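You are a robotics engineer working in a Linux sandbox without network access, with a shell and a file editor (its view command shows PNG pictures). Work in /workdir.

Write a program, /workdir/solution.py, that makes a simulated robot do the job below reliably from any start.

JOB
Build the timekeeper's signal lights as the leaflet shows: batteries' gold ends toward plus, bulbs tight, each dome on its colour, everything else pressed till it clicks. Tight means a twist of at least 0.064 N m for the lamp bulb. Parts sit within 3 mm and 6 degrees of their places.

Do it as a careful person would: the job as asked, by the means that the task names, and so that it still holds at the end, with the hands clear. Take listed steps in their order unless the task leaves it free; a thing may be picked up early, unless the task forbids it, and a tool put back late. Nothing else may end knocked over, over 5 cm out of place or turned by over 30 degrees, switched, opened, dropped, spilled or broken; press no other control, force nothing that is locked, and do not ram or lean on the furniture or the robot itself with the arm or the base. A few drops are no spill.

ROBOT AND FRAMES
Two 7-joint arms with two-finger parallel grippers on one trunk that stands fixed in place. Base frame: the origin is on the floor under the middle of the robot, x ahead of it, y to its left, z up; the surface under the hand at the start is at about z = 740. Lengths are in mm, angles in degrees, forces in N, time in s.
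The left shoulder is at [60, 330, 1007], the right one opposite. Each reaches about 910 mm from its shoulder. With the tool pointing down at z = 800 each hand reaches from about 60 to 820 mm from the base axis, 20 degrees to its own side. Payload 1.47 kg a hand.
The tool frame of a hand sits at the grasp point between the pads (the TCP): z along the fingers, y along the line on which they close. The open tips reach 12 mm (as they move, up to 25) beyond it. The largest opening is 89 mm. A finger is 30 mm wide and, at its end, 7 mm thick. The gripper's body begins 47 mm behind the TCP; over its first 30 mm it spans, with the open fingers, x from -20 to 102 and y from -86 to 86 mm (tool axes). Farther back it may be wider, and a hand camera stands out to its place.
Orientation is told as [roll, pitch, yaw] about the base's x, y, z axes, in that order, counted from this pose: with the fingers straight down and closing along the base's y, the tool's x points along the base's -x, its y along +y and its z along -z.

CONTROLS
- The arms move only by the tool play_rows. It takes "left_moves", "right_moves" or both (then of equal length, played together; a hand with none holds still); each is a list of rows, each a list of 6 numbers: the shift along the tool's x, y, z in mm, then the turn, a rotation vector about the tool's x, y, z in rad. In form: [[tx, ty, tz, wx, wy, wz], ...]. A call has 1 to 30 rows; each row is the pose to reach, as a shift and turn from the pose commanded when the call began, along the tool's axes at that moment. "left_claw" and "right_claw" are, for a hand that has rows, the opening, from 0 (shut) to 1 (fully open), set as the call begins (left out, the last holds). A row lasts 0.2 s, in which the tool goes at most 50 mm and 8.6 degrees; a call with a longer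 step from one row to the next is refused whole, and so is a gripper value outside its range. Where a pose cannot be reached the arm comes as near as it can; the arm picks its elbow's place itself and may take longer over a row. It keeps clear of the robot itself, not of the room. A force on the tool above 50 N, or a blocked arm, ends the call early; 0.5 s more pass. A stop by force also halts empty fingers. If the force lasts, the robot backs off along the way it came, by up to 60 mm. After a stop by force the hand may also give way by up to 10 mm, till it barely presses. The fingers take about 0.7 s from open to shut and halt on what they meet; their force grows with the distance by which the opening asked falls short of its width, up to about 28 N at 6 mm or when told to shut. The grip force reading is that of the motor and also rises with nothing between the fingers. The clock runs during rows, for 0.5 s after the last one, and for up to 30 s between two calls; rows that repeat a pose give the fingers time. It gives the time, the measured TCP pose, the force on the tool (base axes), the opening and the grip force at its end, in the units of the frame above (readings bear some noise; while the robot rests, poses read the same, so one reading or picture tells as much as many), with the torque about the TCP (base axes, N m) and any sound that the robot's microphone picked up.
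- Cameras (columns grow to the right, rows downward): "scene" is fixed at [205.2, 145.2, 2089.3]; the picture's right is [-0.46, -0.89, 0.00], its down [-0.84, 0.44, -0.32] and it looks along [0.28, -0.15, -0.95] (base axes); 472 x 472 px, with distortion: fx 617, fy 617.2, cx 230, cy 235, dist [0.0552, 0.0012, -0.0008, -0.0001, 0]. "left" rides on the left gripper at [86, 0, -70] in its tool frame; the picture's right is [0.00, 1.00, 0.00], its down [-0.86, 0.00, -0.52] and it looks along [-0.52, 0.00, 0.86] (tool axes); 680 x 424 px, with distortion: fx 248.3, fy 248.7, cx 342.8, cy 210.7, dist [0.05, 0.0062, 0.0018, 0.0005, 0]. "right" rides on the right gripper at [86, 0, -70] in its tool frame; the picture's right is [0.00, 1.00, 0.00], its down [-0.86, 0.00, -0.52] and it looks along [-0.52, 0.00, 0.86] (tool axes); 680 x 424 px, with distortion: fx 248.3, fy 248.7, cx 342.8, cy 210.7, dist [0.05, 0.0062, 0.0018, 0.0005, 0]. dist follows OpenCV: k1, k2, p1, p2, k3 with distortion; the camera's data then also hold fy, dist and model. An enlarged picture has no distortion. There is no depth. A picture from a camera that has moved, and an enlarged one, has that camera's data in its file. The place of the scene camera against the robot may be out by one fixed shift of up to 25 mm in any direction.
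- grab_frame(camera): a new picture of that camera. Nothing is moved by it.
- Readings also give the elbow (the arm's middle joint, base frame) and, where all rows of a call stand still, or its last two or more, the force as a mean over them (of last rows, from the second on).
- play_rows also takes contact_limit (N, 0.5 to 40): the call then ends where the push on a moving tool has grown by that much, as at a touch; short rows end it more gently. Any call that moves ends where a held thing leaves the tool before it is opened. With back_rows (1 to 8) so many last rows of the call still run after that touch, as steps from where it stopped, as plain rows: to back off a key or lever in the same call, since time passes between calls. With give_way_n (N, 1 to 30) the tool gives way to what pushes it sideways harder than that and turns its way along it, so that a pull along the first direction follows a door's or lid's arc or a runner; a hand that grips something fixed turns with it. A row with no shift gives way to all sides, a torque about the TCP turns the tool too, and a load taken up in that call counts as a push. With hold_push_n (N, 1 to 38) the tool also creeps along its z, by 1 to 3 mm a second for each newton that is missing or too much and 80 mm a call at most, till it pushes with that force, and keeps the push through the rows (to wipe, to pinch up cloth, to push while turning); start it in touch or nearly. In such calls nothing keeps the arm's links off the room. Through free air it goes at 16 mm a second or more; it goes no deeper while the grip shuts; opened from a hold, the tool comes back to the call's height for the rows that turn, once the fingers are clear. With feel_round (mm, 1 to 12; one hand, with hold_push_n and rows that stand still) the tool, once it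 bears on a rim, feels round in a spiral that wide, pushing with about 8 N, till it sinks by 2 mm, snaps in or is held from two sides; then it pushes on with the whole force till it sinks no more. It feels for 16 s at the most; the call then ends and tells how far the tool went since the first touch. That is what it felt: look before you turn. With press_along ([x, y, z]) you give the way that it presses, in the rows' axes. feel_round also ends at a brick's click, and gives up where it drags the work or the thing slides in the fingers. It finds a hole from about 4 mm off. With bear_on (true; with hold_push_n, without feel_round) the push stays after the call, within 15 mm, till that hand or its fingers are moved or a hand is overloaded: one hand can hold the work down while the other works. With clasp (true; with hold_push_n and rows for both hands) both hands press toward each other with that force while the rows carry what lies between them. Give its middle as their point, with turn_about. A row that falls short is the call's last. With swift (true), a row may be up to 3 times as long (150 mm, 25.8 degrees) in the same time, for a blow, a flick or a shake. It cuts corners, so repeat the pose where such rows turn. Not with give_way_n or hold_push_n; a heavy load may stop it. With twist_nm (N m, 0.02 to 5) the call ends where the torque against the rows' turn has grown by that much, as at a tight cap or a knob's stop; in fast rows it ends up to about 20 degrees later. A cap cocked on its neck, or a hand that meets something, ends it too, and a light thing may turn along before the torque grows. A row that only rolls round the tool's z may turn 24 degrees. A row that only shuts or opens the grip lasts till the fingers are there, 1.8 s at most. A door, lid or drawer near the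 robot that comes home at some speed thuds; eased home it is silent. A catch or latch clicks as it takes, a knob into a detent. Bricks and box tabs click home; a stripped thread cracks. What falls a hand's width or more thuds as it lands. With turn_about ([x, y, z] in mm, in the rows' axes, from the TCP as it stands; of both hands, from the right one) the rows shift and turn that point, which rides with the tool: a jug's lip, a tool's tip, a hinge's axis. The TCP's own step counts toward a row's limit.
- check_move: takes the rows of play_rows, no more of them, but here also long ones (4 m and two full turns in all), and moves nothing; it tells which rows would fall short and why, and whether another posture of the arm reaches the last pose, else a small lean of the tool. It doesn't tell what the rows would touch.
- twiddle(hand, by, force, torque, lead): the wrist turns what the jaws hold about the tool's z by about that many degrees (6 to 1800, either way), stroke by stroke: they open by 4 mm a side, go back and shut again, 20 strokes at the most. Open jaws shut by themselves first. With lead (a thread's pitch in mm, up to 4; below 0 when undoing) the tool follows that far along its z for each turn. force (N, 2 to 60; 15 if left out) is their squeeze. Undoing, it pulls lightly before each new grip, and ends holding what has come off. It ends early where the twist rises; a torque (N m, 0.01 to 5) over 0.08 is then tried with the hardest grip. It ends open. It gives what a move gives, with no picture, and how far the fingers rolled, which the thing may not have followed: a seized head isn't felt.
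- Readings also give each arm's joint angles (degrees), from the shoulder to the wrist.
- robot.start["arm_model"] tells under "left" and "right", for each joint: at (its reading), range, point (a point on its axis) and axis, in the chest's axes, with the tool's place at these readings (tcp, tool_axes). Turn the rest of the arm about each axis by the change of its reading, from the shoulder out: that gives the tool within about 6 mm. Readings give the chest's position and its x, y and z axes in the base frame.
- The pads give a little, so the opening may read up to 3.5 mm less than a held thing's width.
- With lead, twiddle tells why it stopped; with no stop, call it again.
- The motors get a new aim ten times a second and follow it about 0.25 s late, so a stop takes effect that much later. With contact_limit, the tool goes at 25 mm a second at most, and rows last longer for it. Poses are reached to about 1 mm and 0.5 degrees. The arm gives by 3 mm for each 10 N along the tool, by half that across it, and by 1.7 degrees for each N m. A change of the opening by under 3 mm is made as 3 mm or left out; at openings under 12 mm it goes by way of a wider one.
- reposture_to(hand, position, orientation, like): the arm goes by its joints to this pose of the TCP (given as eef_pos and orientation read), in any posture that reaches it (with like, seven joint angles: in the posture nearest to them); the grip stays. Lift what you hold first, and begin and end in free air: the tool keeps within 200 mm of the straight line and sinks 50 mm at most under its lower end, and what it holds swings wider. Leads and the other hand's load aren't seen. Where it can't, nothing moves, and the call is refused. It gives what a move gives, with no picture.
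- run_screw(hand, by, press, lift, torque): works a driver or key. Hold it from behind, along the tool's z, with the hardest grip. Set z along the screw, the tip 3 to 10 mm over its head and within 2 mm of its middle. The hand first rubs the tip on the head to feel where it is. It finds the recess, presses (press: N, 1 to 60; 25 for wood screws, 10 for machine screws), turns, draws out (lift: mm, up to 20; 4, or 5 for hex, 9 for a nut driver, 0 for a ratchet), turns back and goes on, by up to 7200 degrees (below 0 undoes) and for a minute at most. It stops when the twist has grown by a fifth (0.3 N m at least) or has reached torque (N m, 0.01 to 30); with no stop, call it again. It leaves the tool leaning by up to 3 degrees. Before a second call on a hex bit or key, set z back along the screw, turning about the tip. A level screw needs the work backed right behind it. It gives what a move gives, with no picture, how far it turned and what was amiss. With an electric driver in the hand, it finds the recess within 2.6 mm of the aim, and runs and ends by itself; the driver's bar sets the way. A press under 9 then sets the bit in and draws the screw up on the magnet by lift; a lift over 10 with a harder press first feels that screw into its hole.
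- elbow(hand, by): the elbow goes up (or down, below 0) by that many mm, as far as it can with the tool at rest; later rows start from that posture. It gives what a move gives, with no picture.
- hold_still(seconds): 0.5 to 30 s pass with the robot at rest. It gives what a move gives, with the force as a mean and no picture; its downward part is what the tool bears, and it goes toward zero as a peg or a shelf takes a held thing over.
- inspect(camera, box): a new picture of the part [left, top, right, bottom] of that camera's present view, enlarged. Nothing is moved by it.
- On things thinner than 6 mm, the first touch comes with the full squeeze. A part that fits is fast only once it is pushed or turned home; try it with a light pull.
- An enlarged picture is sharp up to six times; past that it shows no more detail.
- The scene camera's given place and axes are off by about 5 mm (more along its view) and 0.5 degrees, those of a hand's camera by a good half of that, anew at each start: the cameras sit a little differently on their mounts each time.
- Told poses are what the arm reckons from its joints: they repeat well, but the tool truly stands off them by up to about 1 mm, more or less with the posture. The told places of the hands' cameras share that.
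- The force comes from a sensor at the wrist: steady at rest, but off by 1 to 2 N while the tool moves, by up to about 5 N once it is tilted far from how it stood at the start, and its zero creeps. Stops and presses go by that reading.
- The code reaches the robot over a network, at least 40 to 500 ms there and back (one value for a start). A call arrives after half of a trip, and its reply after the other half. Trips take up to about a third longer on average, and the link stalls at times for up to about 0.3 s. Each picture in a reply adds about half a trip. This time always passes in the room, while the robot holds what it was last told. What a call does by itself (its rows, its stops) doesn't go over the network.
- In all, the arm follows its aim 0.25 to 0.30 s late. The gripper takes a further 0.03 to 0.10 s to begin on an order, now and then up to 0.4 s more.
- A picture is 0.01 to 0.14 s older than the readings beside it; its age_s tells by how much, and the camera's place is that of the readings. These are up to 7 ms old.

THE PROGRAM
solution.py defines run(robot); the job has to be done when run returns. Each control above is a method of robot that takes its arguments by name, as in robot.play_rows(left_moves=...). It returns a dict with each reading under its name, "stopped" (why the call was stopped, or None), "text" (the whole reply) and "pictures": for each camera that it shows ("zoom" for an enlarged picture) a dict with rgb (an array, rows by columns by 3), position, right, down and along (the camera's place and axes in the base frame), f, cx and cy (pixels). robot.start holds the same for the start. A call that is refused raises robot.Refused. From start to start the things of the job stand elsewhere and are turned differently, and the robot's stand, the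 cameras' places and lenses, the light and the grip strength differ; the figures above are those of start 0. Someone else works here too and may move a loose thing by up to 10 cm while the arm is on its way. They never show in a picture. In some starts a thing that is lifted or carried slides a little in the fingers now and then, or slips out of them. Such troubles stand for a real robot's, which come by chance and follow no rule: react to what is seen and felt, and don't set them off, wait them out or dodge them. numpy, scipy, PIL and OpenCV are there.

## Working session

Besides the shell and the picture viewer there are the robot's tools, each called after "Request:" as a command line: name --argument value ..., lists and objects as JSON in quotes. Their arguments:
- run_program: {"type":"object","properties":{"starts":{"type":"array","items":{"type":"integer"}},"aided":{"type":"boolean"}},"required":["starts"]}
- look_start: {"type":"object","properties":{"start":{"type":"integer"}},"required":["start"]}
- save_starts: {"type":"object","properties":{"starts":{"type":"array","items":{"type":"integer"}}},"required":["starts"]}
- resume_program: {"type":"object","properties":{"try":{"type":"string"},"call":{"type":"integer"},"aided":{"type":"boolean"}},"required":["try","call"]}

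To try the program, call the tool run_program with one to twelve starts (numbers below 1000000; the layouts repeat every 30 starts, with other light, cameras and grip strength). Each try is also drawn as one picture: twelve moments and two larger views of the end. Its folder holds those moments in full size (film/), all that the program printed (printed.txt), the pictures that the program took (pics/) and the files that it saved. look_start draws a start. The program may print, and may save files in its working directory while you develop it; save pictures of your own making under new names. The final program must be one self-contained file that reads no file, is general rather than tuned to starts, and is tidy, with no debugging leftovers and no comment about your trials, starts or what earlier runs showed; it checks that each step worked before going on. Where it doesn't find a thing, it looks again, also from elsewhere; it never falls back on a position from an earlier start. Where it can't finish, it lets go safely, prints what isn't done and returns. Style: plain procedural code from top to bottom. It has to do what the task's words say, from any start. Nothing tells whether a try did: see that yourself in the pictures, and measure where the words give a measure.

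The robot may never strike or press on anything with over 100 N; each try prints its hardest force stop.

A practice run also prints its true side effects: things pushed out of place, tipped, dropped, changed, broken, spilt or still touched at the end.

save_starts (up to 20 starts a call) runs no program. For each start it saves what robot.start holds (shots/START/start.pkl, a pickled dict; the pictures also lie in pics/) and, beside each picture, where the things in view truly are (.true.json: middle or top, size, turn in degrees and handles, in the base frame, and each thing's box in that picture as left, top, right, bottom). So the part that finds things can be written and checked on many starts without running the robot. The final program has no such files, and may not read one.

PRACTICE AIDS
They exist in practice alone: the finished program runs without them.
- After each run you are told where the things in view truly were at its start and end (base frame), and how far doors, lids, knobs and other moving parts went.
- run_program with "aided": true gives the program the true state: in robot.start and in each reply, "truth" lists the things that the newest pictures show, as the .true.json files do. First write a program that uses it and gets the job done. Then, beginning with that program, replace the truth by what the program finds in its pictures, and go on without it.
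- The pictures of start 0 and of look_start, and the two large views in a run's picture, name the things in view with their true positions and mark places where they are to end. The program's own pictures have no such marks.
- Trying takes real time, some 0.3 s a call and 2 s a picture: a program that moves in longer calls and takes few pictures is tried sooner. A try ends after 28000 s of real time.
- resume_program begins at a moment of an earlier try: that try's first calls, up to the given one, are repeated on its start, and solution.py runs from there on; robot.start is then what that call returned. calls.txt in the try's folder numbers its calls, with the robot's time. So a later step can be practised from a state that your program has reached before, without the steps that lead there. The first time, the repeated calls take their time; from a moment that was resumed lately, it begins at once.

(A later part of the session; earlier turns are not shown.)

```bash
cd /workdir; cat src/70_find.py src/80_plan.py
```

```text
# ---------------------------------------------------------------- finding the parts

ON_TABLE = (20, 20, 0.3, 0.3, 0.3, 20)
PROPPED = (20, 20, 4, 6, 6, 20)


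def resting(spot, heading, rest, level=TABLE):
    """The pose of a part that rests with its top leaning toward a heading."""
    return np.r_[spot[:2], level + rest[1]], turn(UP, heading) @ turn([0, 1, 0], rest[0])


def is_over_case(spot, margin=0.0):
    return bool((np.abs(place(invert(world["case"]), spot)[:2]) < np.array([130, 78]) + margin).all())


def gold_end_ahead(view, pose):
    """A battery's pose, turned end for end if need be."""
    ends = [sample(likeness(view, "amber") - likeness(view, "red"),
                   project(view, place(pose, lathe((end * 17, 9), (end * 20, 9))))).mean() for end in (1, -1)]
    return pose if ends[0] >= ends[1] or abs(pose[1][2, 2]) > 0.9 else (pose[0], pose[1] @ turn([1, 0, 0], 180))


def blobs_of(view, colour):
    """Masks of the patches of that colour, with their glints and holes filled."""
    pale = colour in ("white", "grey")
    mask = (likeness(view, colour) * unhidden(view) > (0.8 if pale else 0.5)).astype(np.uint8)
    glint = int((3 if pale else 6) * view["f"] / (view["pose"][0][2] - TABLE)) | 1
    mask = cv2.morphologyEx(mask, cv2.MORPH_OPEN, np.ones((3, 3)))
    mask = cv2.morphologyEx(mask, cv2.MORPH_CLOSE, cv2.getStructuringElement(cv2.MORPH_ELLIPSE, (glint, glint)))
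    for contour in cv2.findContours(mask, cv2.RETR_EXTERNAL, cv2.CHAIN_APPROX_SIMPLE)[0]:
        if cv2.contourArea(contour) > 150:
            yield cv2.drawContours(np.zeros(mask.shape, np.float32), [contour], -1, 1, -1)


def overlap(view, pose, pieces, blob):
    shape = silhouette(view, pose, pieces) * unhidden(view)
    common = float(np.vdot(shape, blob))
    return common / (shape.sum() + blob.sum() - common)


def middle_of(mask):
    moments = cv2.moments(mask)
    return np.array([moments["m10"], moments["m01"]]) / max(moments["m00"], 1)


def explain_blob(view, blob, kind, colour, level):
    """The resting part that best accounts for a patch: its score and its pose."""
    best, middle = (0.0, None), middle_of(blob)
    for pieces, rest in itertools.product(KINDS[kind]["outlines"], KINDS[kind]["rests"]):
        spot, guesses = on_level(view, middle, level + rest[1]), []
        if not 0.4 < silhouette(view, resting(spot, 0, rest, level), pieces).sum() / blob.sum() < 2.2:
            continue
        for heading in range(0, 360 if rest[0] else 180 if kind == "cover" else 1, 12):
            p, R = resting(spot, heading, rest, level)
            p += spot - on_level(view, middle_of(silhouette(view, (p, R), pieces) * unhidden(view)), spot[2])
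            guesses.append((overlap(view, (p, R), pieces, blob), heading, (p, R)))
        for share, _, pose in sorted(guesses, reverse=True)[:3]:
            if share > 0.5:
                pose, on_edge, seen = fit_outline([view], pose, pieces, colour, ON_TABLE)
                score = on_edge * overlap(view, pose, pieces, blob) * ramp(seen, 0.4, 0.9)
                if score > best[0]:
                    best = score, gold_end_ahead(view, pose) if kind == "battery" else pose
    return best


def find_reflectors(view, level):
    """Reflectors mirror the table, so they are found by their round rims. Gives scores and poses."""
    likeness(view, "metal")
    tones, height = view["tones"], level + 16
    field, usable = 0, cv2.erode(charted(view, 1.0, height), np.ones((3, 3))) > 0.99
    for tone, enough in ((tones["light"], 0.05), (tones["redness"] + tones["blueness"], 0.03)):
        slope = np.gradient(charted(view, cv2.GaussianBlur(tone, (0, 0), view["f"] / 500), height))
        slope = slope[0] + 1j * slope[1]
        field = field + slope ** 2 / (np.abs(slope) ** 2 + enough ** 2) * usable / 2
    across, along = np.mgrid[-40:41:2, -40:41:2]
    kernel = ring_kernel(19, 22) * np.exp(2j * np.arctan2(along, across))
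    score = cv2.filter2D(field.real, -1, kernel.real) + cv2.filter2D(field.imag, -1, kernel.imag)
    found = []
    for cell in np.argwhere((score == cv2.dilate(score, np.ones((15, 15)))) & (score > 0.14)):
        pose, on_edge, seen = fit_outline([view], resting(CHART[tuple(cell)], 0, (0, 8), level),
                                          KINDS["reflector"]["outlines"][0], "metal", ON_TABLE, (2.5, 1.5, 1.2))
        inside = project(view, place(pose, lathe((8, 5), (8, 10), (8, 15))))
        painted = sum(sample(likeness(view, colour), inside).mean() for colour in ("red and gold", "green", "wood"))
        found.append((on_edge * seen * ramp(-painted, -0.6, -0.2) * ramp(score[tuple(cell)], 0, 0.3), pose))
    return found


def sight(view, sorts, level=TABLE):
    """The parts of these kinds and colours that a picture shows resting at that level, each with a score."""
    found = []
    for kind, colour in sorts:
        fits = (find_reflectors(view, level) if kind == "reflector" else
                [explain_blob(view, blob, kind, colour, level) for blob in blobs_of(view, colour)])
        for score, pose in fits:
            if score < (0.48 if kind == "reflector" else 0.3) or is_over_case(pose[0]) != (level == DECK):
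                continue
            shape = silhouette(view, pose, KINDS[kind]["outlines"][0])
            band = (cv2.dilate(shape, np.ones((15, 15))) - cv2.dilate(shape, np.ones((5, 5)))) * unhidden(view)
            ground = np.vdot(band, likeness(view, "table") + likeness(view, "wood") * (kind == "battery")) / band.sum()
            if level == DECK or ground > 0.25:
                found.append(dict(kind=kind, colour=colour, pose=pose, score=score))
    return sorted(found, key=lambda part: -part["score"])


def agreed(sightings):
    """Merges sightings from several pictures, the best supported first, one for each place."""
    for part in sightings:
        part["support"] = sum(other["score"] ** 2 for other in sightings
                              if (other["kind"], other["colour"]) == (part["kind"], part["colour"])
                              and np.linalg.norm(other["pose"][0] - part["pose"][0]) < 9)
    merged = []
    for part in sorted(sightings, key=lambda part: -part["support"] - part["score"]):
        if all(np.linalg.norm((other["pose"][0] - part["pose"][0])[:2]) > 24 for other in merged):
            merged.append(part)
    return merged


def patches(mask, close, clear):
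    """Outlines in mm of the patches of a chart, with gaps and specks of these sizes taken out."""
    mask = cv2.morphologyEx(mask.astype(np.uint8), cv2.MORPH_CLOSE, np.ones((close // 2 | 1,) * 2))
    mask = cv2.morphologyEx(mask, cv2.MORPH_OPEN, np.ones((clear // 2 | 1,) * 2))
    return [CHART[contour[:, 0, 1], contour[:, 0, 0]].astype(np.float32)
            for contour in cv2.findContours(mask, cv2.RETR_EXTERNAL, cv2.CHAIN_APPROX_NONE)[0]]


def find_obstacles(views):
    """Charts the bare table and notes what else stands on it: wooden holders, the leaflet's stand, cloth."""
    def share(colour, height):
        return (sum(charted(view, likeness(view, colour), height) for view in views)
                / np.maximum(sum(charted(view, 1.0, height) for view in views), 0.5))

    def standing(patch, height):
        middle, size, angle = cv2.minAreaRect(patch)
        return block((np.r_[middle, TABLE + height / 2], turn(UP, angle)), (size[0] / 2 + 2, size[1] / 2 + 2, height / 2))

    world["bare"] = np.max([charted(view, likeness(view, "table"), TABLE) for view in views], 0) > 0.6
    seen = np.max([charted(view, 1.0, TABLE) for view in views], 0)
    world["blocks"] = []
    for patch in patches(share("wood", TABLE + 12) > 0.4, 16, 20):
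        length = max(cv2.minAreaRect(patch)[1])
        if length < 220:
            world["blocks"].append(standing(patch, 20 if length > 145 else 10))
    for patch in patches(share("blue", TABLE + 20) > 0.4, 16, 50):
        if not is_over_case(np.r_[patch.mean(0), 0], 30) and abs(patch[:, 1].mean()) > 450:
            world["blocks"].append(standing(patch, 70))
    hidden = (seen > 0.9) & ~world["bare"] & (np.abs(CHART[..., 1]) < 540) & (CHART[..., 0] > 600)
    known = case_blocks() + [piece for part in world["parts"] for piece in part_blocks(part)] + world["blocks"]
    hidden &= distance_to(np.dstack([CHART, np.full(hidden.shape, TABLE + 15)]), known) > 10
    sheets = [patch for patch in patches(hidden, 10, 30) if np.ptp(patch[:, 1]) > 200]
    if sheets:
        hull = cv2.convexHull(max(sheets, key=cv2.contourArea))
        corners = cv2.approxPolyDP(hull, 7, True)[:, 0]
        ends = np.stack([corners, np.roll(corners, -1, 0)], 1)
        start, end = ends[np.argmax(ends[:, 0, 1] - ends[:, 1, 1])]
        axes = turn(UP, heading_of(end - start) + 90) @ turn([0, 1, 0], 35)
        middle = np.r_[(start + end) / 2, TABLE] + axes @ [90, 0, 162]
        world["blocks"].append(block((middle, axes), (94, np.linalg.norm(end - start) / 2 + 12, 166)))


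# ---------------------------------------------------------------- planning grips

PITCHED = np.array([tilted(0, pitch) for pitch in range(-165, 181, 15)])
RELAY_COST = 45


def width_of(part):
    return 2 * KINDS[part["kind"]]["half"][1]


def grip_openings(part):
    """The opening on the part, and the one at which the fingers come and go."""
    return width_of(part), width_of(part) + 14


def way_off(R):
    """For tool axes: the steepest way up that does not sweep the open fingers across what lies between them."""
    return unit(UP - R[..., 1] * R[..., 2:, 1])


def room_for_hand(p, R, openings, blocks):
    """For rows of tool poses: the clearance beyond the least that the pads and the rest of the hand need."""
    spare = np.inf
    for opening in openings:
        pieces = hand_pieces(opening)
        spare = np.minimum(spare, clearance(p, R, np.vstack(pieces[:2]), blocks) - 2)
        spare = np.minimum(spare, clearance(p, R, np.vstack(pieces[2:]), blocks) - 7)
    return spare


def pose_costs(hand, p, R, spare):
    """What speaks against each tool pose: tight room, and a strained arm there or just above."""
    costs = np.where(spare >= 0, np.maximum(6 - spare, 0) * 2, np.inf)
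    for height in (0, 60):
        rows = np.isfinite(costs)
        if rows.any():
            costs[rows] += inverse(hand, p[rows] + way_off(R[rows]) * height, R[rows])[1] / 2
    return costs


def grip_options(part, pose, lean_cost, hands=HANDS):
    """Tries every grip on a part that has this pose.

    A grip is a pitch of the tool against the part and a seat of the pads on it; a roll about the part's axis is free.
    Gives for each hand the least cost of each grip, and the tool's places and axes that have it.
    """
    kind = KINDS[part["kind"]]
    rolls = np.array([0, 180]) if part["kind"] == "cover" else np.arange(0, 360, 15)
    seats = [(over, shift, 3 * rank + abs(shift) * 0.7) for rank, over in enumerate(kind["over"])
             for shift in ((0, -7, 7) if rank else (0,))]
    offsets = np.array([[shift, 0, tip_length(width_of(part)) - over] for over, shift, _ in seats])
    R = np.repeat((pose[1] @ turn(UP, rolls) @ PITCHED[:, None])[:, None], len(seats), 1)
    p = place(pose, [0, 0, kind["grip"]]) - (R @ offsets[:, None, :, None])[..., 0]
    lean, bank = angle_between(R[..., 2], -UP), np.abs(angle_between(R[..., 1], UP) - 90)
    plain = lean * lean_cost + bank * 0.8 + np.array(seats)[:, 2:]
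    rows = (lean < 66) & (bank < 33)
    spare = room_for_hand(p[rows], R[rows], grip_openings(part), obstacles(part))
    options = {}
    for hand in hands:
        costs = np.full(rows.shape, np.inf)
        costs[rows] = plain[rows] + pose_costs(hand, p[rows], R[rows], spare)
        best = (*np.indices(rows.shape[:2]), costs.argmin(2))
        options[hand] = costs[best].ravel(), p[best].reshape(-1, 3), R[best].reshape(-1, 3, 3)
    return options


def best_transfer(takes, gives):
    """The cheapest hand and grip for two sets of options: the cost, the hand, and the tool's two poses."""
    plans = []
    for hand in gives:
        (take, *start), (give, *end) = takes[hand], gives[hand]
        grip = np.argmin(take + give)
        plans.append(dict(cost=take[grip] + give[grip], hand=hand, take=(start[0][grip], start[1][grip]),
                          give=(end[0][grip], end[1][grip])))
    return min(plans, key=lambda plan: plan["cost"])


def free_spots(part):
    """Bare places for putting a part down, within easy reach of both hands or of one."""
    bare = cv2.distanceTransform(world["bare"].astype(np.uint8), cv2.DIST_L2, 5)[::5, ::5] * 2
    spots = np.dstack([CHART[::5, ::5], np.full(bare.shape, TABLE + 15)])
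    room = np.minimum(bare, np.min([distance_to(spots + UP * 500, [block((raised(b, 500)), *b[2:])])
                                    for b in obstacles(part)], 0))
    room -= max(KINDS[part["kind"]]["half"])
    strain = [np.maximum(np.abs(np.linalg.norm((spots - arm[hand]["points"][0])[..., :2], axis=2) - 500) - 110, 0)
              for hand in HANDS]
    chosen = []
    for cost in (strain[0] + strain[1], strain[0], strain[1]):
        cost = cost * 0.3 + np.maximum(75 - room, 0) + 0.02 * np.linalg.norm(spots - part["pose"][0], axis=2)
        cost[room < 12] = np.inf
        for spot in chosen:
            cost[np.linalg.norm(spots - spot, axis=2) < 100] = np.inf
        if np.isfinite(cost.min()):
            chosen.append(spots[np.unravel_index(cost.argmin(), cost.shape)])
    return chosen


def plan_relay(part, takes, gives):
    """Plans to lay a part down where and how it can best be taken to its seat."""
    best = dict(cost=np.inf)
    for spot, rest in itertools.product(free_spots(part), KINDS[part["kind"]]["rests"]):
        if part["kind"] == "battery" and not rest[0]:
            continue
        for heading in range(0, 360 if rest[0] else 180 if part["kind"] == "cover" else 1, 45):
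            pose = resting(spot, heading, rest)
            there = grip_options(part, pose, 0.3)
            plan = best_transfer(takes, there)
            plan["cost"] += RELAY_COST + min(best_transfer(there, gives)["cost"], 400)
            if plan["cost"] < best["cost"]:
                best = dict(plan, goal=pose, to_seat=False)
    return best


def plan_transfer(part, seat, relays=None):
    """Plans a part's way to its seat, or failing that to a better place on the table."""
    takes, gives = grip_options(part, part["pose"], 0.3), grip_options(part, seat, 0.5)
    plan = dict(best_transfer(takes, gives), goal=seat, to_seat=True)
    if relays is not None and plan["cost"] > (RELAY_COST + 45) * (1 + relays):
        plan = min(plan, plan_relay(part, takes, gives), key=lambda plan: plan["cost"])
    return plan


def plan_from_above(point, openings, part, most_lean):
    """A hand and a tool pose, as upright as the reach allows, with the TCP at a point on a seated part."""
    plans = []
    for hand in HANDS:
        outward = unit((point - arm[hand]["points"][0]) * [1, 1, 0])
        trials = list(itertools.product(np.linspace(0, most_lean, 5), range(0, 360, 15)))
        R = np.array([turn(np.cross(outward, UP), lean) @ tilted(heading, 0) for lean, heading in trials])
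        p = np.tile(point, (len(R), 1))
        costs = pose_costs(hand, p, R, room_for_hand(p, R, openings, obstacles(part)))
        costs += np.array(trials)[:, 0] * 40 / most_lean + 8 * (hand != link["working"])
        costs += 0.03 * angle_between(R[:, :, 0], aim[hand][1][:, 0])
        plans.append((costs.min(), hand, (point, R[costs.argmin()])))
    cost, hand, pose = min(plans, key=lambda plan: plan[:2])
    if not np.isfinite(cost):
        raise Setback("no hand can reach the %s from above" % part["kind"])
    return hand, pose


def seat_pose(kind, spot):
    """Where a part sits in the end; a battery has its gold end toward the plus signs."""
    return compose(world["case"], (np.array(spot, float), turn([0, 1, 0], 90 if kind == "battery" else 0)))
```

```bash
cd /workdir; cat src/90_job.py
```

```text
# ---------------------------------------------------------------- keeping track of things

SORTS = list(dict.fromkeys(step[:2] for step in STEPS))
HOVER = {"battery": 32, "cover": 42, "cap": 26, "reflector": 32, "bulb": 32, "dome": 70}


def set_case(pose):
    world["case"] = np.r_[pose[0][:2], 0], turn(UP, heading_of(pose[1][:, 0]))
    for part in world["parts"]:
        if part["seat"]:
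            part["pose"] = seat_pose(part["kind"], part["seat"])


def loose_parts(kind, colour):
    return [part for part in world["parts"] if (part["kind"], part["colour"]) == (kind, colour) and not part["seat"]]


def chart_table(views):
    """Notes the loose parts and the obstacles that these pictures show."""
    world["parts"] = [part for part in world["parts"] if part["seat"]]
    for level in (TABLE, DECK):
        missing = [step[:2] for step in STEPS]
        for part in world["parts"]:
            missing.remove((part["kind"], part["colour"]))
        sorts = list(dict.fromkeys(missing))
        for part in agreed([part for view in views for part in sight(view, sorts, level)]):
            apart = all(np.linalg.norm(other["pose"][0] - part["pose"][0]) > 15 for other in world["parts"])
            if (part["kind"], part["colour"]) in missing and apart:
                missing.remove((part["kind"], part["colour"]))
                world["parts"].append(dict(part, seat=None))
    find_obstacles(views)


def survey(shift=0.0):
    """Pictures of the whole table from above."""
    views, axes = [], tilted(0, 16)
    for hand, side in (("right", -1), ("left", 1)):
        for x in (420, 590, 760):
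            travel(hand, (np.array([x - shift / 2, (230 - shift) * side, 1160]) - axes @ CAMERA_AT, axes))
            views.append(enlarged(hand, [124, 0, 560, 272]))
    return views


def ring_views(hand):
    """Pictures of the rings with the hand turned three ways."""
    rings = place(world["case"], [[x, y, DECK] for x, y in SOCKETS.values()])
    outward, views = unit((rings[1] - arm[hand]["points"][0]) * [1, 1, 0]), []
    for side, distance, slants in ((-80, 190, (-12, 0)), (0, 260, (0, 12, 24)), (80, 190, (-12, 0))):
        headings = heading_of(outward) + side + np.array([-20, 0, 20])
        for nearer in (0, 60, 120):
            try:
                go_to_view(rings[1] - outward * nearer, [hand], distance, headings, slants)
            except Setback:
                continue
            views.append(picture_of(hand, rings, 40))
            break
    return views


def get_bearings():
    """Finds the case, calibrates the cameras on it and charts the table."""
    for hand in HANDS[::-1]:
        park(hand)
    views = []
    for shift in (0, 110, -90):
        views += survey(shift)
        world["case"] = find_case(views)
        if world["case"]:
            break
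    else:
        raise Setback("the case is nowhere to be seen")
    chart_table(views)
    calibrate(ring_views("left") + ring_views("right"))
    chart_table([corrected(view, mount[view["hand"]]) for view in views])


def chart_again(shift):
    views = survey(shift)
    update_case(views)
    chart_table(views)
    world["stale"] = False


def update_case(views):
    """Fits the case to its rings; searches the pictures for it if they are not where they were. Tells how it went."""
    for view in views:
        in_sight = [(part["pose"], part) for part in world["parts"] if part["seat"]]
        in_sight += [(compose(view["tool"], pose), part) for part, pose in held.values()]
        for pose, part in in_sight:
            cover = cv2.dilate(silhouette(view, pose, KINDS[part["kind"]]["outlines"][0]), np.ones((5, 5)))
            view["unhidden"] = unhidden(view) * (1 - cover)
    pose, on_edge, seen = fit_outline(views, world["case"], RINGS, "ring", (5, 5, 0.5, 0.001, 0.001, 0.7), (5, 3, 2, 1.2))
    if on_edge < 0.6 or seen * len(views) < 0.12:
        rough = find_case(views)
        pose, on_edge, seen = fit_case(views, rough, (7, 4, 2.5, 1.5, 1.2)) if rough else (None, 0, 0)
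        if on_edge < 0.6 or seen * len(views) < 0.4:
            return False
    set_case(pose)
    return True


def look_at_case(hand):
    rings = place(world["case"], [[x, y, DECK] for x, y in SOCKETS.values()])
    return update_case([picture_of(hand, rings, 40)])


def freedom_of(part):
    """A part beside a holder or on the case may be propped up."""
    middle = part["pose"][0][None] + UP * 100
    near = distance_to(middle, [(b[0] + UP * 100, *b[1:]) for b in world["blocks"]]) < max(KINDS[part["kind"]]["half"])
    return PROPPED if (near and part["kind"] == "battery") or is_over_case(middle[0], 5) else ON_TABLE


def locate(part):
    """Takes a close look at a loose part from above. Gives the picture."""
    for _ in range(3):
        hand = go_to_view(part["pose"][0], part=part)
        view = picture_of(hand, part["pose"][0], 55 + max(KINDS[part["kind"]]["half"]))
        level = DECK if is_over_case(part["pose"][0]) else TABLE
        others = [other for other in world["parts"] if other is not part]
        found = [seen for seen in sight(view, [(part["kind"], part["colour"])], level)
                 if all(np.linalg.norm(other["pose"][0] - seen["pose"][0]) > 15 for other in others)]
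        if not found:
            break
        moved, part["pose"] = min(((np.linalg.norm(seen["pose"][0] - part["pose"][0]), seen["pose"]) for seen in found),
                                  key=lambda pair: pair[0])
        if moved < 30:
            part["pose"] = fit_part([view], part, part["pose"], freedom_of(part), reaches=(3, 2, 1.2))[0]
            return view
    world["stale"] = True
    raise Setback("the %s is not where it was" % part["kind"])


# ---------------------------------------------------------------- taking and placing

def is_gripping(hand, part):
    return -5 < reading[hand + "_opening"] - width_of(part) < 4


def part_picture(hand, part, pose, margin=14):
    corners = lattice((-1, 1), (-1, 1), (-1, 1)) * KINDS[part["kind"]]["half"]
    return picture_of(hand, place(pose, corners), margin)


def take(part, plan, top_view):
    """Takes a part up with the planned grip, after a last look at it between the open fingers."""
    hand, (p, R) = plan["hand"], plan["take"]
    grip = compose(invert(part["pose"]), (p, R))
    set_opening(hand, grip_openings(part)[1] + 6)
    travel(hand, (p + way_off(R) * 50, R))
    views = [top_view, part_picture(hand, part, part["pose"])]
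    freedom = np.minimum(freedom_of(part), (3, 3, 4, 6, 6, 3))
    pose, on_edge, _ = fit_part(views, part, part["pose"], freedom, reaches=(3, 2, 1.5))
    if fit_part(views[1:], part, pose, (1, 1, 1, 0.3, 0.3, 1), reaches=(2, 1.2))[1] < 0.35:
        raise Setback("the %s is not between the fingers" % part["kind"])
    part["pose"] = pose
    p, R = compose(pose, grip)
    move(hand, (p + way_off(R) * 40, R), opening=grip_openings(part)[1], rest=2)
    stopped = move(hand, (p, R), step=4, contact_limit=6)
    if stopped and not is_at(hand, (p, R), 2.5):
        world["stale"] = True
        raise Setback("the fingers met something beside the %s" % part["kind"])
    play(hand, [aim[hand]] * 4, 0)
    if not is_gripping(hand, part):
        raise Setback("the fingers did not close on the %s" % part["kind"])
    pose_in_hand = compose(invert(tool_pose(hand)), pose)
    pose_in_hand[0][1] = 0
    held[hand] = part, pose_in_hand
    move(hand, raised(aim[hand], 50), step=12)


def look_in_hand(hand):
    """Measures how the held part sits between the fingers."""
    part, pose = held[hand]
    if not is_gripping(hand, part):
        raise Setback("the %s has slipped out" % part["kind"])
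    tool = tool_pose(hand)
    view = part_picture(hand, part, compose(tool, pose))
    view["unhidden"] = cv2.erode(np.ones(view["rgb"].shape[:2], np.float32), np.ones((7, 7)), borderValue=0)
    fits = [fit_part([view], part, compose(tool, pose), (1.5, 1, 1.5, 0.7, 1.5, 0.7), reaches=(3, 2, 1.2, 1.2), axes=tool[1])]
    if fits[0][1] < 0.8:
        for pitch in (0, -20, 20):
            start = nudged(compose(tool, pose), np.array([0, 0, 0, 0, pitch, 0]), tool[1])
            slid, on_edge, seen = fit_part([view], part, start, (8, 1, 8, 1.5, 15, 1.5), reaches=(9, 6, 4, 2.5, 1.5, 1.2),
                                           axes=tool[1])
            fits.append((slid, on_edge - 0.1, seen))
    found, on_edge, _ = max(fits, key=lambda fit: fit[1])
    if on_edge < 0.35:
        raise Setback("the %s does not show clearly in the hand" % part["kind"])
    held[hand] = part, compose(invert(tool), found)


def tool_for(hand, goal, axes):
    """The tool pose, nearest to these axes, that puts the held part at its goal."""
    part, pose = held[hand]
    carried = axes @ pose[1]
    if part["kind"] == "cover":
        wanted = goal[1] @ turn(UP, 0 if carried[:, 0] @ goal[1][:, 0] > 0 else 180)
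    else:
        wanted = Rotation.align_vectors([goal[1][:, 2]], [carried[:, 2]])[0].as_matrix() @ carried
    return compose((goal[0], wanted), invert(pose))


def let_go(hand):
    """Opens the fingers and draws them off upward."""
    part, pose = held.pop(hand)
    part["pose"] = compose(tool_pose(hand), pose)
    play(hand, [raised(aim[hand], 0.3)] * 4, grip_openings(part)[1])
    p, R = aim[hand]
    move(hand, (p + way_off(R) * 45, R), step=10)


def lay_down(hand, goal, axes):
    part = held[hand][0]
    travel(hand, raised(tool_for(hand, goal, axes), 40))
    look_in_hand(hand)
    move(hand, raised(tool_for(hand, goal, axes), 10), step=10)
    move(hand, raised(tool_for(hand, goal, axes), -4), step=1.2, contact_limit=4)
    let_go(hand)
    part["pose"] = goal


def height_over(hand, goal):
    return (compose(tool_pose(hand), held[hand][1])[0] - goal[0])[2]


def downward(hand):
    return (aim[hand][1].T @ -UP).tolist()


def set_in_seat(hand, spot, axes):
    """Lines the held part up with its seat, by pictures of both, and lowers it in."""
    part = held[hand][0]
    kind = part["kind"]
    rests_at = {"battery": 9.5, "bulb": 9}.get(kind, 3.5)
    travel(hand, raised(tool_for(hand, seat_pose(kind, spot), axes), HOVER[kind] + 45))
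    for _ in range(2):
        for height in (HOVER[kind], HOVER[kind]):
            look_in_hand(hand)
            if not look_at_case(hand):
                world["stale"] = True
                raise Setback("the case's rings are not where they were")
            goal = seat_pose(kind, spot)
            p, R = tool_for(hand, goal, axes)
            if room_for_hand(p[None] + UP, R[None], grip_openings(part)[:1], obstacles())[0] < -2.5:
                raise Setback("the %s sits too badly in the fingers" % kind)
            move(hand, raised((p, R), height), step=15, rest=2)
        move(hand, raised((p, R), -3), step=(HOVER[kind] + 3) / 24, contact_limit=5)
        if height_over(hand, goal) > rests_at:
            play(hand, [aim[hand]] * 5, hold_push_n=12, feel_round=4, press_along=downward(hand))
        if height_over(hand, goal) <= rests_at:
            let_go(hand)
            part.update(seat=spot, pose=goal)
            return
        move(hand, raised((p, R), HOVER[kind]), step=10)
    raise Setback("the %s does not go into its seat" % kind)


def bring(kind, colour, spot):
    """Takes a loose part of that kind to its seat, by way of the table if it needs another grip."""
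    parts = loose_parts(kind, colour)
    if not parts:
        world["stale"] = True
        raise Setback("no loose %s is to be seen" % kind)
    part = parts[0]
    if len(parts) > 1:
        part = min(parts, key=lambda part: plan_transfer(part, seat_pose(kind, spot))["cost"])
    for relays in range(4):
        top_view = locate(part)
        plan = plan_transfer(part, seat_pose(kind, spot), relays)
        if not np.isfinite(plan["cost"]):
            break
        take(part, plan, top_view)
        if plan["to_seat"]:
            set_in_seat(plan["hand"], spot, plan["give"][1])
            return part
        lay_down(plan["hand"], plan["goal"], plan["give"][1])
    raise Setback("no grip takes the %s to its seat" % kind)


# ---------------------------------------------------------------- fastening

def check_in_seat(hand, part):
    """Looks whether a part stands in its seat."""
    look_at_case(hand)
    seat = part["pose"]
    pose, on_edge, _ = fit_part([part_picture(hand, part, seat)], part, raised(seat, 2), (3, 3, 2, 2, 2, 2))
    off = pose[0] - seat[0]
    if on_edge < 0.3 or np.linalg.norm(off[:2]) > 4 or off[2] > 11 or angle_between(pose[1][:, 2], seat[1][:, 2]) > 14:
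        raise Setback("the %s is not in its seat" % part["kind"])


def press_home(part):
    """Presses on a part's top with the shut finger tips, till it clicks."""
    height = KINDS[part["kind"]]["half"][1 if part["kind"] == "battery" else 2] + tip_length(0)
    hand, pose = plan_from_above(raised(part["pose"], height)[0], [0], part, 16)
    set_opening(hand, 70)
    travel(hand, raised(pose, 50))
    check_in_seat(hand, part)
    pose = raised(part["pose"], height)[0] + pose[1] @ [0, 0, -tip_length(0)] - UP * tip_length(0), pose[1]
    move(hand, raised(pose, 16), opening=0, step=8, rest=3)
    move(hand, raised(pose, -3), step=1.6, contact_limit=5)
    for force in (20, 38, 38):
        if world["clicks"]:
            break
        play(hand, [aim[hand]] * 9, hold_push_n=force, give_way_n=2, press_along=downward(hand))
    play(hand, [aim[hand]] * 8, hold_push_n=1, give_way_n=2, press_along=downward(hand))
    move(hand, raised(aim[hand], 40), step=10)
    aim[hand] = tool_pose(hand)
    if not world["clicks"]:
        raise Setback("the %s did not click" % part["kind"])


def screw_tight(part):
    """Grips the standing bulb from above and turns it till the twist is well past what counts as tight."""
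    height = KINDS["bulb"]["grip"] + 13
    hand, pose = plan_from_above(raised(part["pose"], height)[0], (28, 42), part, 4)
    set_opening(hand, 60)
    travel(hand, raised(pose, 50))
    check_in_seat(hand, part)
    pose = raised(part["pose"], height)[0], pose[1]
    move(hand, raised(pose, 30), opening=40, step=10, rest=2)
    if move(hand, pose, step=4, contact_limit=6):
        raise Setback("the fingers met something beside the bulb")
    for _ in range(3):
        reply = call("twiddle", hand=hand, by=900, force=15, torque=0.075, lead=2.5)
        aim[hand] = tool_pose(hand)
        if reply["stopped"]:
            break
    sunk = pose[0][2] - aim[hand][0][2]
    move(hand, raised(aim[hand], 45), step=10)
    if "torque asked" not in str(reply["stopped"]):
        raise Setback("the bulb did not come tight")


def recover():
    """After a setback: puts down what is still held and lifts the hand clear."""
    hand = link["working"]
    if hand is None:
        return
    aim[hand] = tool_pose(hand)
    if hand in held and not is_gripping(hand, held[hand][0]):
        del held[hand]
        world["stale"] = True
    if hand not in held and reading[hand + "_finger_force"] > 5 and reading[hand + "_opening"] > 5:
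        set_opening(hand, min(reading[hand + "_opening"] + 12, FULL_OPENING))
    move(hand, raised(aim[hand], max(10, 900 - aim[hand][0][2])), step=12)
    if hand in held:
        put_aside(hand)


def put_aside(hand):
    """Lays the held part on a free place of the table."""
    part, pose = held[hand]
    rests = KINDS[part["kind"]]["rests"][:1 if part["kind"] == "battery" else None]
    goals = [resting(spot, heading, rest) for spot in free_spots(part) for rest in rests for heading in range(0, 360, 45)]
    trials = [(goal, tool_for(hand, goal, turn(UP, heading) @ aim[hand][1])) for goal in goals for heading in range(0, 360, 45)]
    p, R = (np.array(x) for x in zip(*(tool for _, tool in trials)))
    costs = pose_costs(hand, p, R, room_for_hand(p, R, grip_openings(part), obstacles()) + 2)
    costs += 0.4 * angle_between(R[:, :, 2], -UP) + angle_between(R[:, :, 1], R[:, :, 1] * [1, 1, 0])
    goal, tool = trials[costs.argmin()]
    travel(hand, raised(tool, 40))
    move(hand, raised(tool, -15), step=2.3, contact_limit=4)
    let_go(hand)
    part["pose"] = goal


def carry_out(kind, colour, spot):
    """One step of the leaflet, tried again after setbacks."""
    for attempt in range(8):
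        try:
            if attempt:
                recover()
            if world["stale"]:
                chart_again((0, 110, -90)[attempt // 2 % 3])
            part = next((part for part in world["parts"] if part["seat"] == spot), None)
            if part is None:
                world["clicks"] = 0
                part = bring(kind, colour, spot)
            if kind == "bulb":
                screw_tight(part)
            elif kind != "reflector":
                press_home(part)
            return
        except (Setback, link["robot"].Refused) as trouble:
            print("Setback:", trouble)
    raise Setback("the %s could not be fitted" % kind)


def run(robot):
    begin(robot)
    left_to_do = list(STEPS)
    try:
        get_bearings()
        while left_to_do:
            carry_out(*left_to_do[0])
            del left_to_do[0]
    except (Setback, robot.Refused) as trouble:
        print("Stopped:", trouble)
        print("Not done:", ", ".join(step[0] for step in left_to_do))
    try:
        recover()
        park(link["working"])
    except (Setback, robot.Refused) as trouble:
        print("The hand could not be parked:", trouble)
```

```bash
cd /workdir; ls runs/016_start0 | head -30; awk '/STEP 6/,/STEP 8/' runs/016_start0/log.txt | cut -c1-230
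```

```text
calls.txt
film
film.png
log.txt
pics
printed.txt
solution.py
state0.pkl
state1.pkl
state10.pkl
state11.pkl
state12.pkl
state2.pkl
state3.pkl
state4.pkl
state5.pkl
state6.pkl
state7.pkl
state8.pkl
state9.pkl
v0004.pkl
v0006.pkl
v0008.pkl
v0011.pkl
v0013.pkl
v0015.pkl
v0017.pkl
v0019.pkl
v0021.pkl
v0024.pkl
STEP 6 reflector metal call 193 real 519
  #194 358s travel/reposture repo r [ 715.3 -172.4  853.7] F[-0.1  0.  -0.4] op 54.7  
    fit locate reflector d[-0.   0.  -0.1] rot 0.0 edge 1.00 seen 1.00 est-true [-1.4  0.6 -0.1] tilt 0
  PLAN reflector [ 742.6 -223.4  747.9] cost 9 right to_seat True lean 0/0 [ 613.1 -135.3  786. ]
  #196 361s take/set_opening play r [ 715.2 -172.4  853.7] F[ 0.  -0.2  0.1] op 61.5  
  #197 362s travel/reposture repo r [ 742.9 -223.1  822.6] F[ 0.1 -0.5 -0.2] op 61.5  
    fit take reflector d[-0.1 -0.1 -0.3] rot 0.0 edge 0.71 seen 1.00 est-true [-1.5  0.5 -0.4] tilt 0
    fit take reflector d[-0.9  0.  -0.6] rot 0.0 edge 1.00 seen 1.00 est-true [-2.4  0.5 -1. ] tilt 0
  #199 363s bring/take play r [ 742.4 -223.5  811.9] F[ 0.1 -0.1 -0.1] op 54.7  
  #200 366s bring/take play r [ 742.4 -223.3  771.9] F[ 0.1 -0.1 -0.3] op 54.7 {'contact_limit': 6} 
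  #201 368s bring/take play r [ 742.3 -223.4  771.8] F[ 0.  -0.1 -0.4] op 40.8  
  #202 370s bring/take play r [ 742.4 -223.6  822.1] F[-0.3 -0.2 -0.5] op 40.8  
  #203 376s travel/reposture repo r [ 613.9 -134.9  886.8] F[-0.1 -0.2 -0.6] op 40.8  
    fit look_in_hand reflector d[-0.5  1.2  0.7] rot 1.0 edge 0.67 seen 1.00 est-true [-0.2  1.8 -1.1] tilt 0
    fit look_in_hand reflector d[-1.7  1.3  1.9] rot 0.2 edge 0.68 seen 1.00 est-true [ 0.9  1.3 -2.3] tilt 0
    fit look_in_hand reflector d[2.8 1.1 0.8] rot 0.8 edge 0.53 seen 1.00 est-true [-3.   3.4 -1.3] tilt 0
    fit look_in_hand reflector d[-1.4  1.3  1.6] rot 19.5 edge 0.68 seen 1.00 est-true [ 0.7  1.4 -2.1] tilt 0
    case ok=True d[1.  1.1] dyaw 0.01 [-1.2  1.3]
  #206 377s bring/set_in_seat play r [ 612.6 -135.   842.1] F[ 0.1  0.  -0.3] op 40.8  
    fit look_in_hand reflector d[-0.3  0.4 -0.5] rot 0.5 edge 0.64 seen 1.00 est-true [ 0.4  1.8 -0.3] tilt 1
    fit look_in_hand reflector d[-0.1  0.5 -0.7] rot 1.0 edge 0.64 seen 1.00 est-true [ 0.3  2.  -0.1] tilt 1
    fit look_in_hand reflector d[-0.4  0.5 -0.4] rot 19.6 edge 0.64 seen 1.00 est-true [ 0.6  1.8 -0.3] tilt 1
    fit look_in_hand reflector d[ 0.3  0.5 -1.1] rot 19.7 edge 0.65 seen 1.00 est-true [-0.   2.2  0.3] tilt 1
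    case ok=True d[ 0.5 -0. ] dyaw -0.02 [-0.7  1.3]
  #209 379s bring/set_in_seat play r [ 612.9 -134.8  842.5] F[-0.3 -0.3 -0.2] op 40.8  
  #210 385s bring/set_in_seat play r [ 613.6 -134.8  809.9] F[-1.6 -0.8  4.4] op 40.8 {'contact_limit': 5} 
    height over -0.5
    height over -0.5
  #211 387s set_in_seat/let_go play r [ 613.5 -135.   807.7] F[ 0.1 -0.4 -0.1] op 54.7  
  #212 388s set_in_seat/let_go play r [ 613.4 -134.8  852.9] F[-0.2 -0.2 -0.4] op 54.7  
STEP 7 bulb grey call 212 real 567
  #213 395s travel/reposture repo r [ 420.6 -417.4  857.5] F[ 0.  -0.1  0. ] op 54.7  
  #214 397s go_to_view/travel play r [ 419.3 -418.1  857.5] F[ 0.2 -0.2 -0.3] op 54.7  
    fit locate bulb d[ 0. -0.  0.] rot 0.1 edge 1.00 seen 1.00 est-true [ 0.   1.5 -0.3] tilt 76
  PLAN bulb [ 418.  -360.5  751.7] cost 51 left to_seat True lean 61/15 [617.3  29.7 809. ]
  #216 400s take/set_opening play l [400.  479.7 980.1] F[-0.4  0.3 -0.1] op 47.9  
  #217 403s travel/reposture repo r [ 399.7 -480.4  979.8] F[-0.1 -0.2 -0.2] op 54.7  
  #218 408s travel/follow play l [ 517.2 -250.1  848.2] F[-0.3  0.2 -0.4] op 47.9  
  #219 411s travel/follow play l [ 401.6 -342.1  817.8] F[-0.4  0.4 -0.1] op 47.9  
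  #220 412s take/travel play l [ 401.5 -342.1  817.9] F[-0.2  0.3 -0.2] op 47.9  
    fit take bulb d[-0.1 -0.1  0. ] rot 0.3 edge 0.62 seen 1.00 est-true [-0.1  1.4 -0.3] tilt 76
    fit take bulb d[-0.5 -1.2  0.3] rot 0.3 edge 0.94 seen 1.00 est-true [-0.5  0.2  0. ] tilt 76
  #222 413s bring/take play l [ 401.6 -342.1  807.3] F[-0.2  0.  -0.3] op 42.2  
  #223 416s bring/take play l [ 401.1 -342.6  767.1] F[0.  0.3 0.2] op 42.2 {'contact_limit': 6} 
  #224 418s bring/take play l [ 401.1 -342.6  767.2] F[-0.2  0.3  0.3] op 27.2  
  #225 420s bring/take play l [ 401.7 -342.   817.6] F[-0.7  0.3 -0.2] op 27.2  
  #226 422s travel/follow play l [ 365.  -269.9 1049.6] F[-0.4  0.1 -0.4] op 27.2  
  #227 424s travel/follow play l [ 225.2 -339.2  951.7] F[-0.8  0.1  0.4] op 27.2  ['left hand out of reach, approached as far as the arm can: row 5 (row 5: the arm would meet the other arm; shor']
  #228 reposture_to REFUSED it found no way there; nothing moved
!!! Setback: the arm fell short on its way
  #229 425s <module>/recover play l [ 226.  -338.6  961.4] F[-0.6  0.  -0.3] op 27.2  
  #230 427s travel/follow play l [ 224.1 -325.6 1000.2] F[-0.3  0.  -0.3] op 27.2  
  #231 431s travel/follow play l [ 347.2  -18.8 1001.7] F[-1.5 -1.4 -0.4] op 27.2  
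  #232 433s travel/follow play l [349.9 -19.6 798. ] F[-0.7 -1.9  1.5] op 27.2  ['stops so far: 1, the hardest at 156 N', 'stopped in row 6 (left hand): the force on the tool passed its limit at 156 N (the readings are from after 
!!!   [232] follow ['stops so far: 1, the hardest at 156 N', 'stopped in row 6 (left hand): the force on the tool passed its limit at 156 N (the readings are from after the']
!!! Setback: the arm stopped on its way: stopped in row 6 (left hand): the force on the tool passed its limit at 156 N (the readings are from after the stop); the commanded pose is now the measured one
  #233 436s <module>/recover play l [350.2 -19.6 899.8] F[-1.5 -1.1 -0.7] op 27.2  ['stops so far: 1, the hardest at 156 N']
  #234 437s travel/reposture repo l [347.  -19.5 859.3] F[-1.7 -0.8 -0.3] op 27.2  ['stops so far: 1, the hardest at 156 N']
  #235 438s travel/follow play l [347.8 -18.5 802.6] F[ 0.1  4.2 -5.4] op 27.2  ['stops so far: 2, the hardest at 156 N', 'stopped in row 3 (left hand): the force on the tool passed its limit at 79 N (the readings are from after t
!!!   [235] follow ['stops so far: 2, the hardest at 156 N', 'stopped in row 3 (left hand): the force on the tool passed its limit at 79 N (the readings are from after the ']
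!!! Setback: the arm stopped on its way: stopped in row 3 (left hand): the force on the tool passed its limit at 79 N (the readings are from after the stop); the commanded pose is now the measured one
  #236 441s <module>/recover play l [348.3 -18.7 901.9] F[-1.6 -1.3 -0.3] op 27.2  ['stops so far: 2, the hardest at 156 N']
  #237 442s travel/reposture repo l [346.8 -19.3 859.4] F[-1.  -1.1 -0.3] op 27.2  ['stops so far: 2, the hardest at 156 N']
  #238 443s travel/follow play l [348.1 -21.3 799. ] F[-3.5 -3.9  0.3] op 27.2  ['stops so far: 2, the hardest at 156 N']
  #239 444s put_aside/travel play l [364.6 -19.1 803.9] F[-0.8 -1.1 13.1] op 27.2  ['stops so far: 3, the hardest at 209 N', 'stopped in row 2 (left hand): the force on the tool passed its limit at 209 N (the readings are from aft
!!!   [239] travel ['stops so far: 3, the hardest at 209 N', 'stopped in row 2 (left hand): the force on the tool passed its limit at 209 N (the readings are from after the']
  #240 445s recover/put_aside play l [347.5 -21.7 797.4] F[-1.2 -2.8  0.6] op 27.2 {'contact_limit': 4} ['stops so far: 3, the hardest at 209 N', 'stopped in row 2 (left hand): the force on the tool changed by as much as was asked
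  #241 447s put_aside/let_go play l [348.5 -20.9 797. ] F[-2.2 -0.5  1.5] op 42.5  ['stops so far: 3, the hardest at 209 N']
  #242 448s put_aside/let_go play l [363.6 -25.8 801.5] F[-1.5 -1.9  2.3] op 42.5  ['left hand out of reach, approached as far as the arm can: row 3 (row 3: the arm is stretched; short by 11.0 mm', 'stops so far: 3, the hardest at
  #243 453s travel/follow play l [364.4 -24.8 950.1] F[-1.4 -1.1 -0.2] op 42.5  ['stops so far: 3, the hardest at 209 N']
  #244 457s travel/follow play l [ 543.9 -252.5  946.7] F[-0.2 -0.1 -0.4] op 42.5  ['stops so far: 3, the hardest at 209 N']
  #245 458s travel/follow play l [ 562.7 -277.5  853.7] F[ 0.  -0.2 -0.2] op 42.5  ['stops so far: 3, the hardest at 209 N']
  #246 459s go_to_view/travel play l [ 562.7 -277.3  853.6] F[-0.3 -0.1 -0.2] op 42.5  ['stops so far: 3, the hardest at 209 N']
    fit locate bulb d[-0. -0.  0.] rot 0.0 edge 0.99 seen 1.00 est-true [ 0.2 -0.3 -0.3] tilt 76
  PLAN bulb [ 590.2 -332.3  751.7] cost 51 right to_seat True lean 16/60 [617.3  29.7 809. ]
  #248 462s take/set_opening play r [ 399.7 -480.7  980. ] F[-0.2 -0.3 -0.5] op 47.9  ['stops so far: 3, the hardest at 209 N']
  #249 468s travel/follow play l [461.1 454.  995.5] F[-0.4 -0.1 -0.2] op 42.5  ['stops so far: 3, the hardest at 209 N']
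  #250 469s travel/follow play l [403.4 480.2 978.8] F[-0.1 -0.2 -0.2] op 42.5  ['stops so far: 3, the hardest at 209 N']
  #251 471s park/travel play l [402.5 480.8 979.1] F[ 0.1 -0.3 -0.1] op 42.5  ['stops so far: 3, the hardest at 209 N']
  #252 473s travel/reposture repo r [ 605.5 -331.7  821.7] F[ 0.  -0.2 -0.1] op 47.9  ['stops so far: 3, the hardest at 209 N']
    fit take bulb d[-0.1  0.   0.2] rot 0.1 edge 0.85 seen 1.00 est-true [ 0.1 -0.3 -0.1] tilt 76
    fit take bulb d[ 0.  -0.   0.3] rot 0.1 edge 0.75 seen 1.00 est-true [ 0.1 -0.3  0.2] tilt 76
  #254 474s bring/take play r [ 605.6 -332.5  812.1] F[-0.2  0.  -0.3] op 42.2  ['stops so far: 3, the hardest at 209 N']
  #255 477s bring/take play r [ 605.8 -331.7  771.7] F[ 0.2 -0.3 -0.1] op 42.2 {'contact_limit': 6} ['stops so far: 3, the hardest at 209 N']
  #256 479s bring/take play r [ 605.8 -331.7  771.9] F[ 0.1 -0.3 -0.2] op 27.9  ['stops so far: 3, the hardest at 209 N']
  #257 480s bring/take play r [ 605.9 -332.1  822.5] F[-0.1 -0.3 -0.5] op 27.9  ['stops so far: 3, the hardest at 209 N']
  #258 482s travel/follow play r [ 606.  -331.8  950.1] F[-0.3  0.  -0.4] op 27.9  ['stops so far: 3, the hardest at 209 N']
  #259 485s travel/follow play r [596.4  18.  950.6] F[-0.3  0.  -0.2] op 27.9  ['stops so far: 3, the hardest at 209 N']
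  #260 486s travel/follow play r [603.9  21.8 906.3] F[-0.4  0.1 -0.1] op 27.9  ['stops so far: 3, the hardest at 209 N']
    fit look_in_hand bulb d[-0.9  0.8  0.1] rot 0.2 edge 0.58 seen 1.00 est-true [-0.5 -1.4 -0.7] tilt 0
    fit look_in_hand bulb d[-1.8  0.8  2. ] rot 2.3 edge 0.63 seen 1.00 est-true [ 0.6 -0.8 -2.4] tilt 0
    fit look_in_hand bulb d[-5.2  0.7 -0.2] rot 0.6 edge 0.64 seen 1.00 est-true [-2.5 -2.5 -4.2] tilt 0
    fit look_in_hand bulb d[1.8 0.8 3. ] rot 2.6 edge 0.60 seen 1.00 est-true [2.9 0.4 0.2] tilt 0
    case ok=True d[ 1. -2.] dyaw 0.32 [-0.8 -0.7]
  #263 488s bring/set_in_seat play r [604.4  20.6 861.8] F[-0.1  0.1  0. ] op 27.9  ['stops so far: 3, the hardest at 209 N']
    fit look_in_hand bulb d[ 0.1 -0.1  0.1] rot 0.0 edge 0.65 seen 1.00 est-true [-0.9 -0.5 -1.2] tilt 0
    fit look_in_hand bulb d[ 0.2 -0.1  0.4] rot 1.7 edge 0.65 seen 1.00 est-true [-0.6 -0.3 -1.2] tilt 0
    fit look_in_hand bulb d[-2.1 -0.2 -0.1] rot 9.2 edge 0.66 seen 1.00 est-true [-2. -1. -3.] tilt 0
    fit look_in_hand bulb d[ 4.  -0.1 -0.1] rot 7.1 edge 0.60 seen 1.00 est-true [0.6 0.3 2.3] tilt 0
    case ok=True d[ 0.1 -0. ] dyaw 0.09 [-0.7 -0.7]
  #266 490s bring/set_in_seat play r [604.4  20.5 861.9] F[-0.3  0.   0. ] op 27.9  ['stops so far: 3, the hardest at 209 N']
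  #267 495s bring/set_in_seat play r [604.1  20.6 834.7] F[-0.1 -0.1  0.1] op 27.9 {'contact_limit': 5} ['stops so far: 3, the hardest at 209 N', 'stopped in row 21 (right hand): the force on the tool changed by as much as was ask
    height over 4.8
    height over 4.8
  #268 497s set_in_seat/let_go play r [604.1  20.6 834.8] F[-0.4  0.2  0.3] op 42.5  ['stops so far: 3, the hardest at 209 N']
  #269 498s set_in_seat/let_go play r [604.1  21.2 879.5] F[-0.4  0.1 -0.2] op 42.5  ['stops so far: 3, the hardest at 209 N']
  #270 500s screw_tight/set_opening play r [604.2  21.2 879.7] F[-0.4  0.1  0.1] op 59.5  ['stops so far: 3, the hardest at 209 N']
  #271 501s travel/follow play r [597.6  17.7 950. ] F[-0.3  0.1  0.2] op 59.5  ['stops so far: 3, the hardest at 209 N']
  #272 504s travel/reposture repo r [598.4  15.4 949.8] F[ 0.   0.3 -0.2] op 59.5  ['stops so far: 3, the hardest at 209 N']
  #273 505s travel/follow play r [617.7  27.5 882.5] F[ 0.   0.1 -0.6] op 59.5  ['stops so far: 3, the hardest at 209 N']
    case ok=True d[0.3 0.6] dyaw -0.12 [-0.4 -0.2]
    fit check_in_seat bulb d[-1.2 -0.9  2. ] rot 0.9 edge 0.74 seen 1.00 est-true [-2.  -0.4 -1. ] tilt 0
  #276 507s <module>/screw_tight play r [618.2  28.  862.9] F[ 0.   0.1 -0.2] op 39.4  ['stops so far: 3, the hardest at 209 N']
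  #277 510s <module>/screw_tight play r [617.5  28.4 832.6] F[ 0.   0.2 -0.1] op 39.4 {'contact_limit': 6} ['stops so far: 3, the hardest at 209 N']
  #278 559s <module>/screw_tight twid r [617.9  29.7 827.9] F[0.1 0.  0. ] op 41.1  ['stops so far: 3, the hardest at 209 N', 'fingers rolled: 659.0', 'strokes: 6', 'stopped: the twist at the wrist rose to the torque asked for']
  #279 560s <module>/screw_tight play r [617.6  29.  872.7] F[-0.2 -0.2 -0.4] op 41.1  ['stops so far: 3, the hardest at 209 N']
STEP 8 bulb grey call 279 real 814
```

```bash
cd /workdir; sed -n 215,245p runs/016_start0/calls.txt | cut -c1-300; ls runs/016_start0/film runs/016_start0/pics | head -30
```

```text
215 396.7 s inspect
216 399.6 s play_rows
217 402.8 s reposture_to
218 408.5 s play_rows
219 410.9 s play_rows
220 411.9 s play_rows
221 412.0 s inspect
222 413.3 s play_rows
223 416.2 s play_rows
224 417.8 s play_rows
225 419.6 s play_rows
226 422.1 s play_rows
227 423.7 s play_rows
228 425.2 s play_rows
229 426.6 s play_rows
230 431.2 s play_rows
231 433.4 s play_rows
232 436.0 s play_rows
233 437.1 s reposture_to
234 438.3 s play_rows
235 440.9 s play_rows
236 441.9 s reposture_to
237 443.4 s play_rows
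238 444.3 s play_rows
239 445.4 s play_rows
240 447.0 s play_rows
241 448.2 s play_rows
242 453.2 s play_rows
243 456.6 s play_rows
244 458.1 s play_rows
245 459.2 s play_rows
runs/016_start0/film:
00_0s.png
01_41s.png
02_69s.png
03_107s.png
04_151s.png
05_195s.png
06_274s.png
07_343s.png
08_482s.png
09_758s.png
10_842s.png
11_977s.png

runs/016_start0/pics:
000_left.json
000_left.png
000_right.json
000_right.png
000_scene.json
000_scene.png
005_zoom.json
005_zoom.png
007_zoom.json
007_zoom.png
010_zoom.json
010_zoom.png
013_zoom.json
013_zoom.png
016_zoom.json
```

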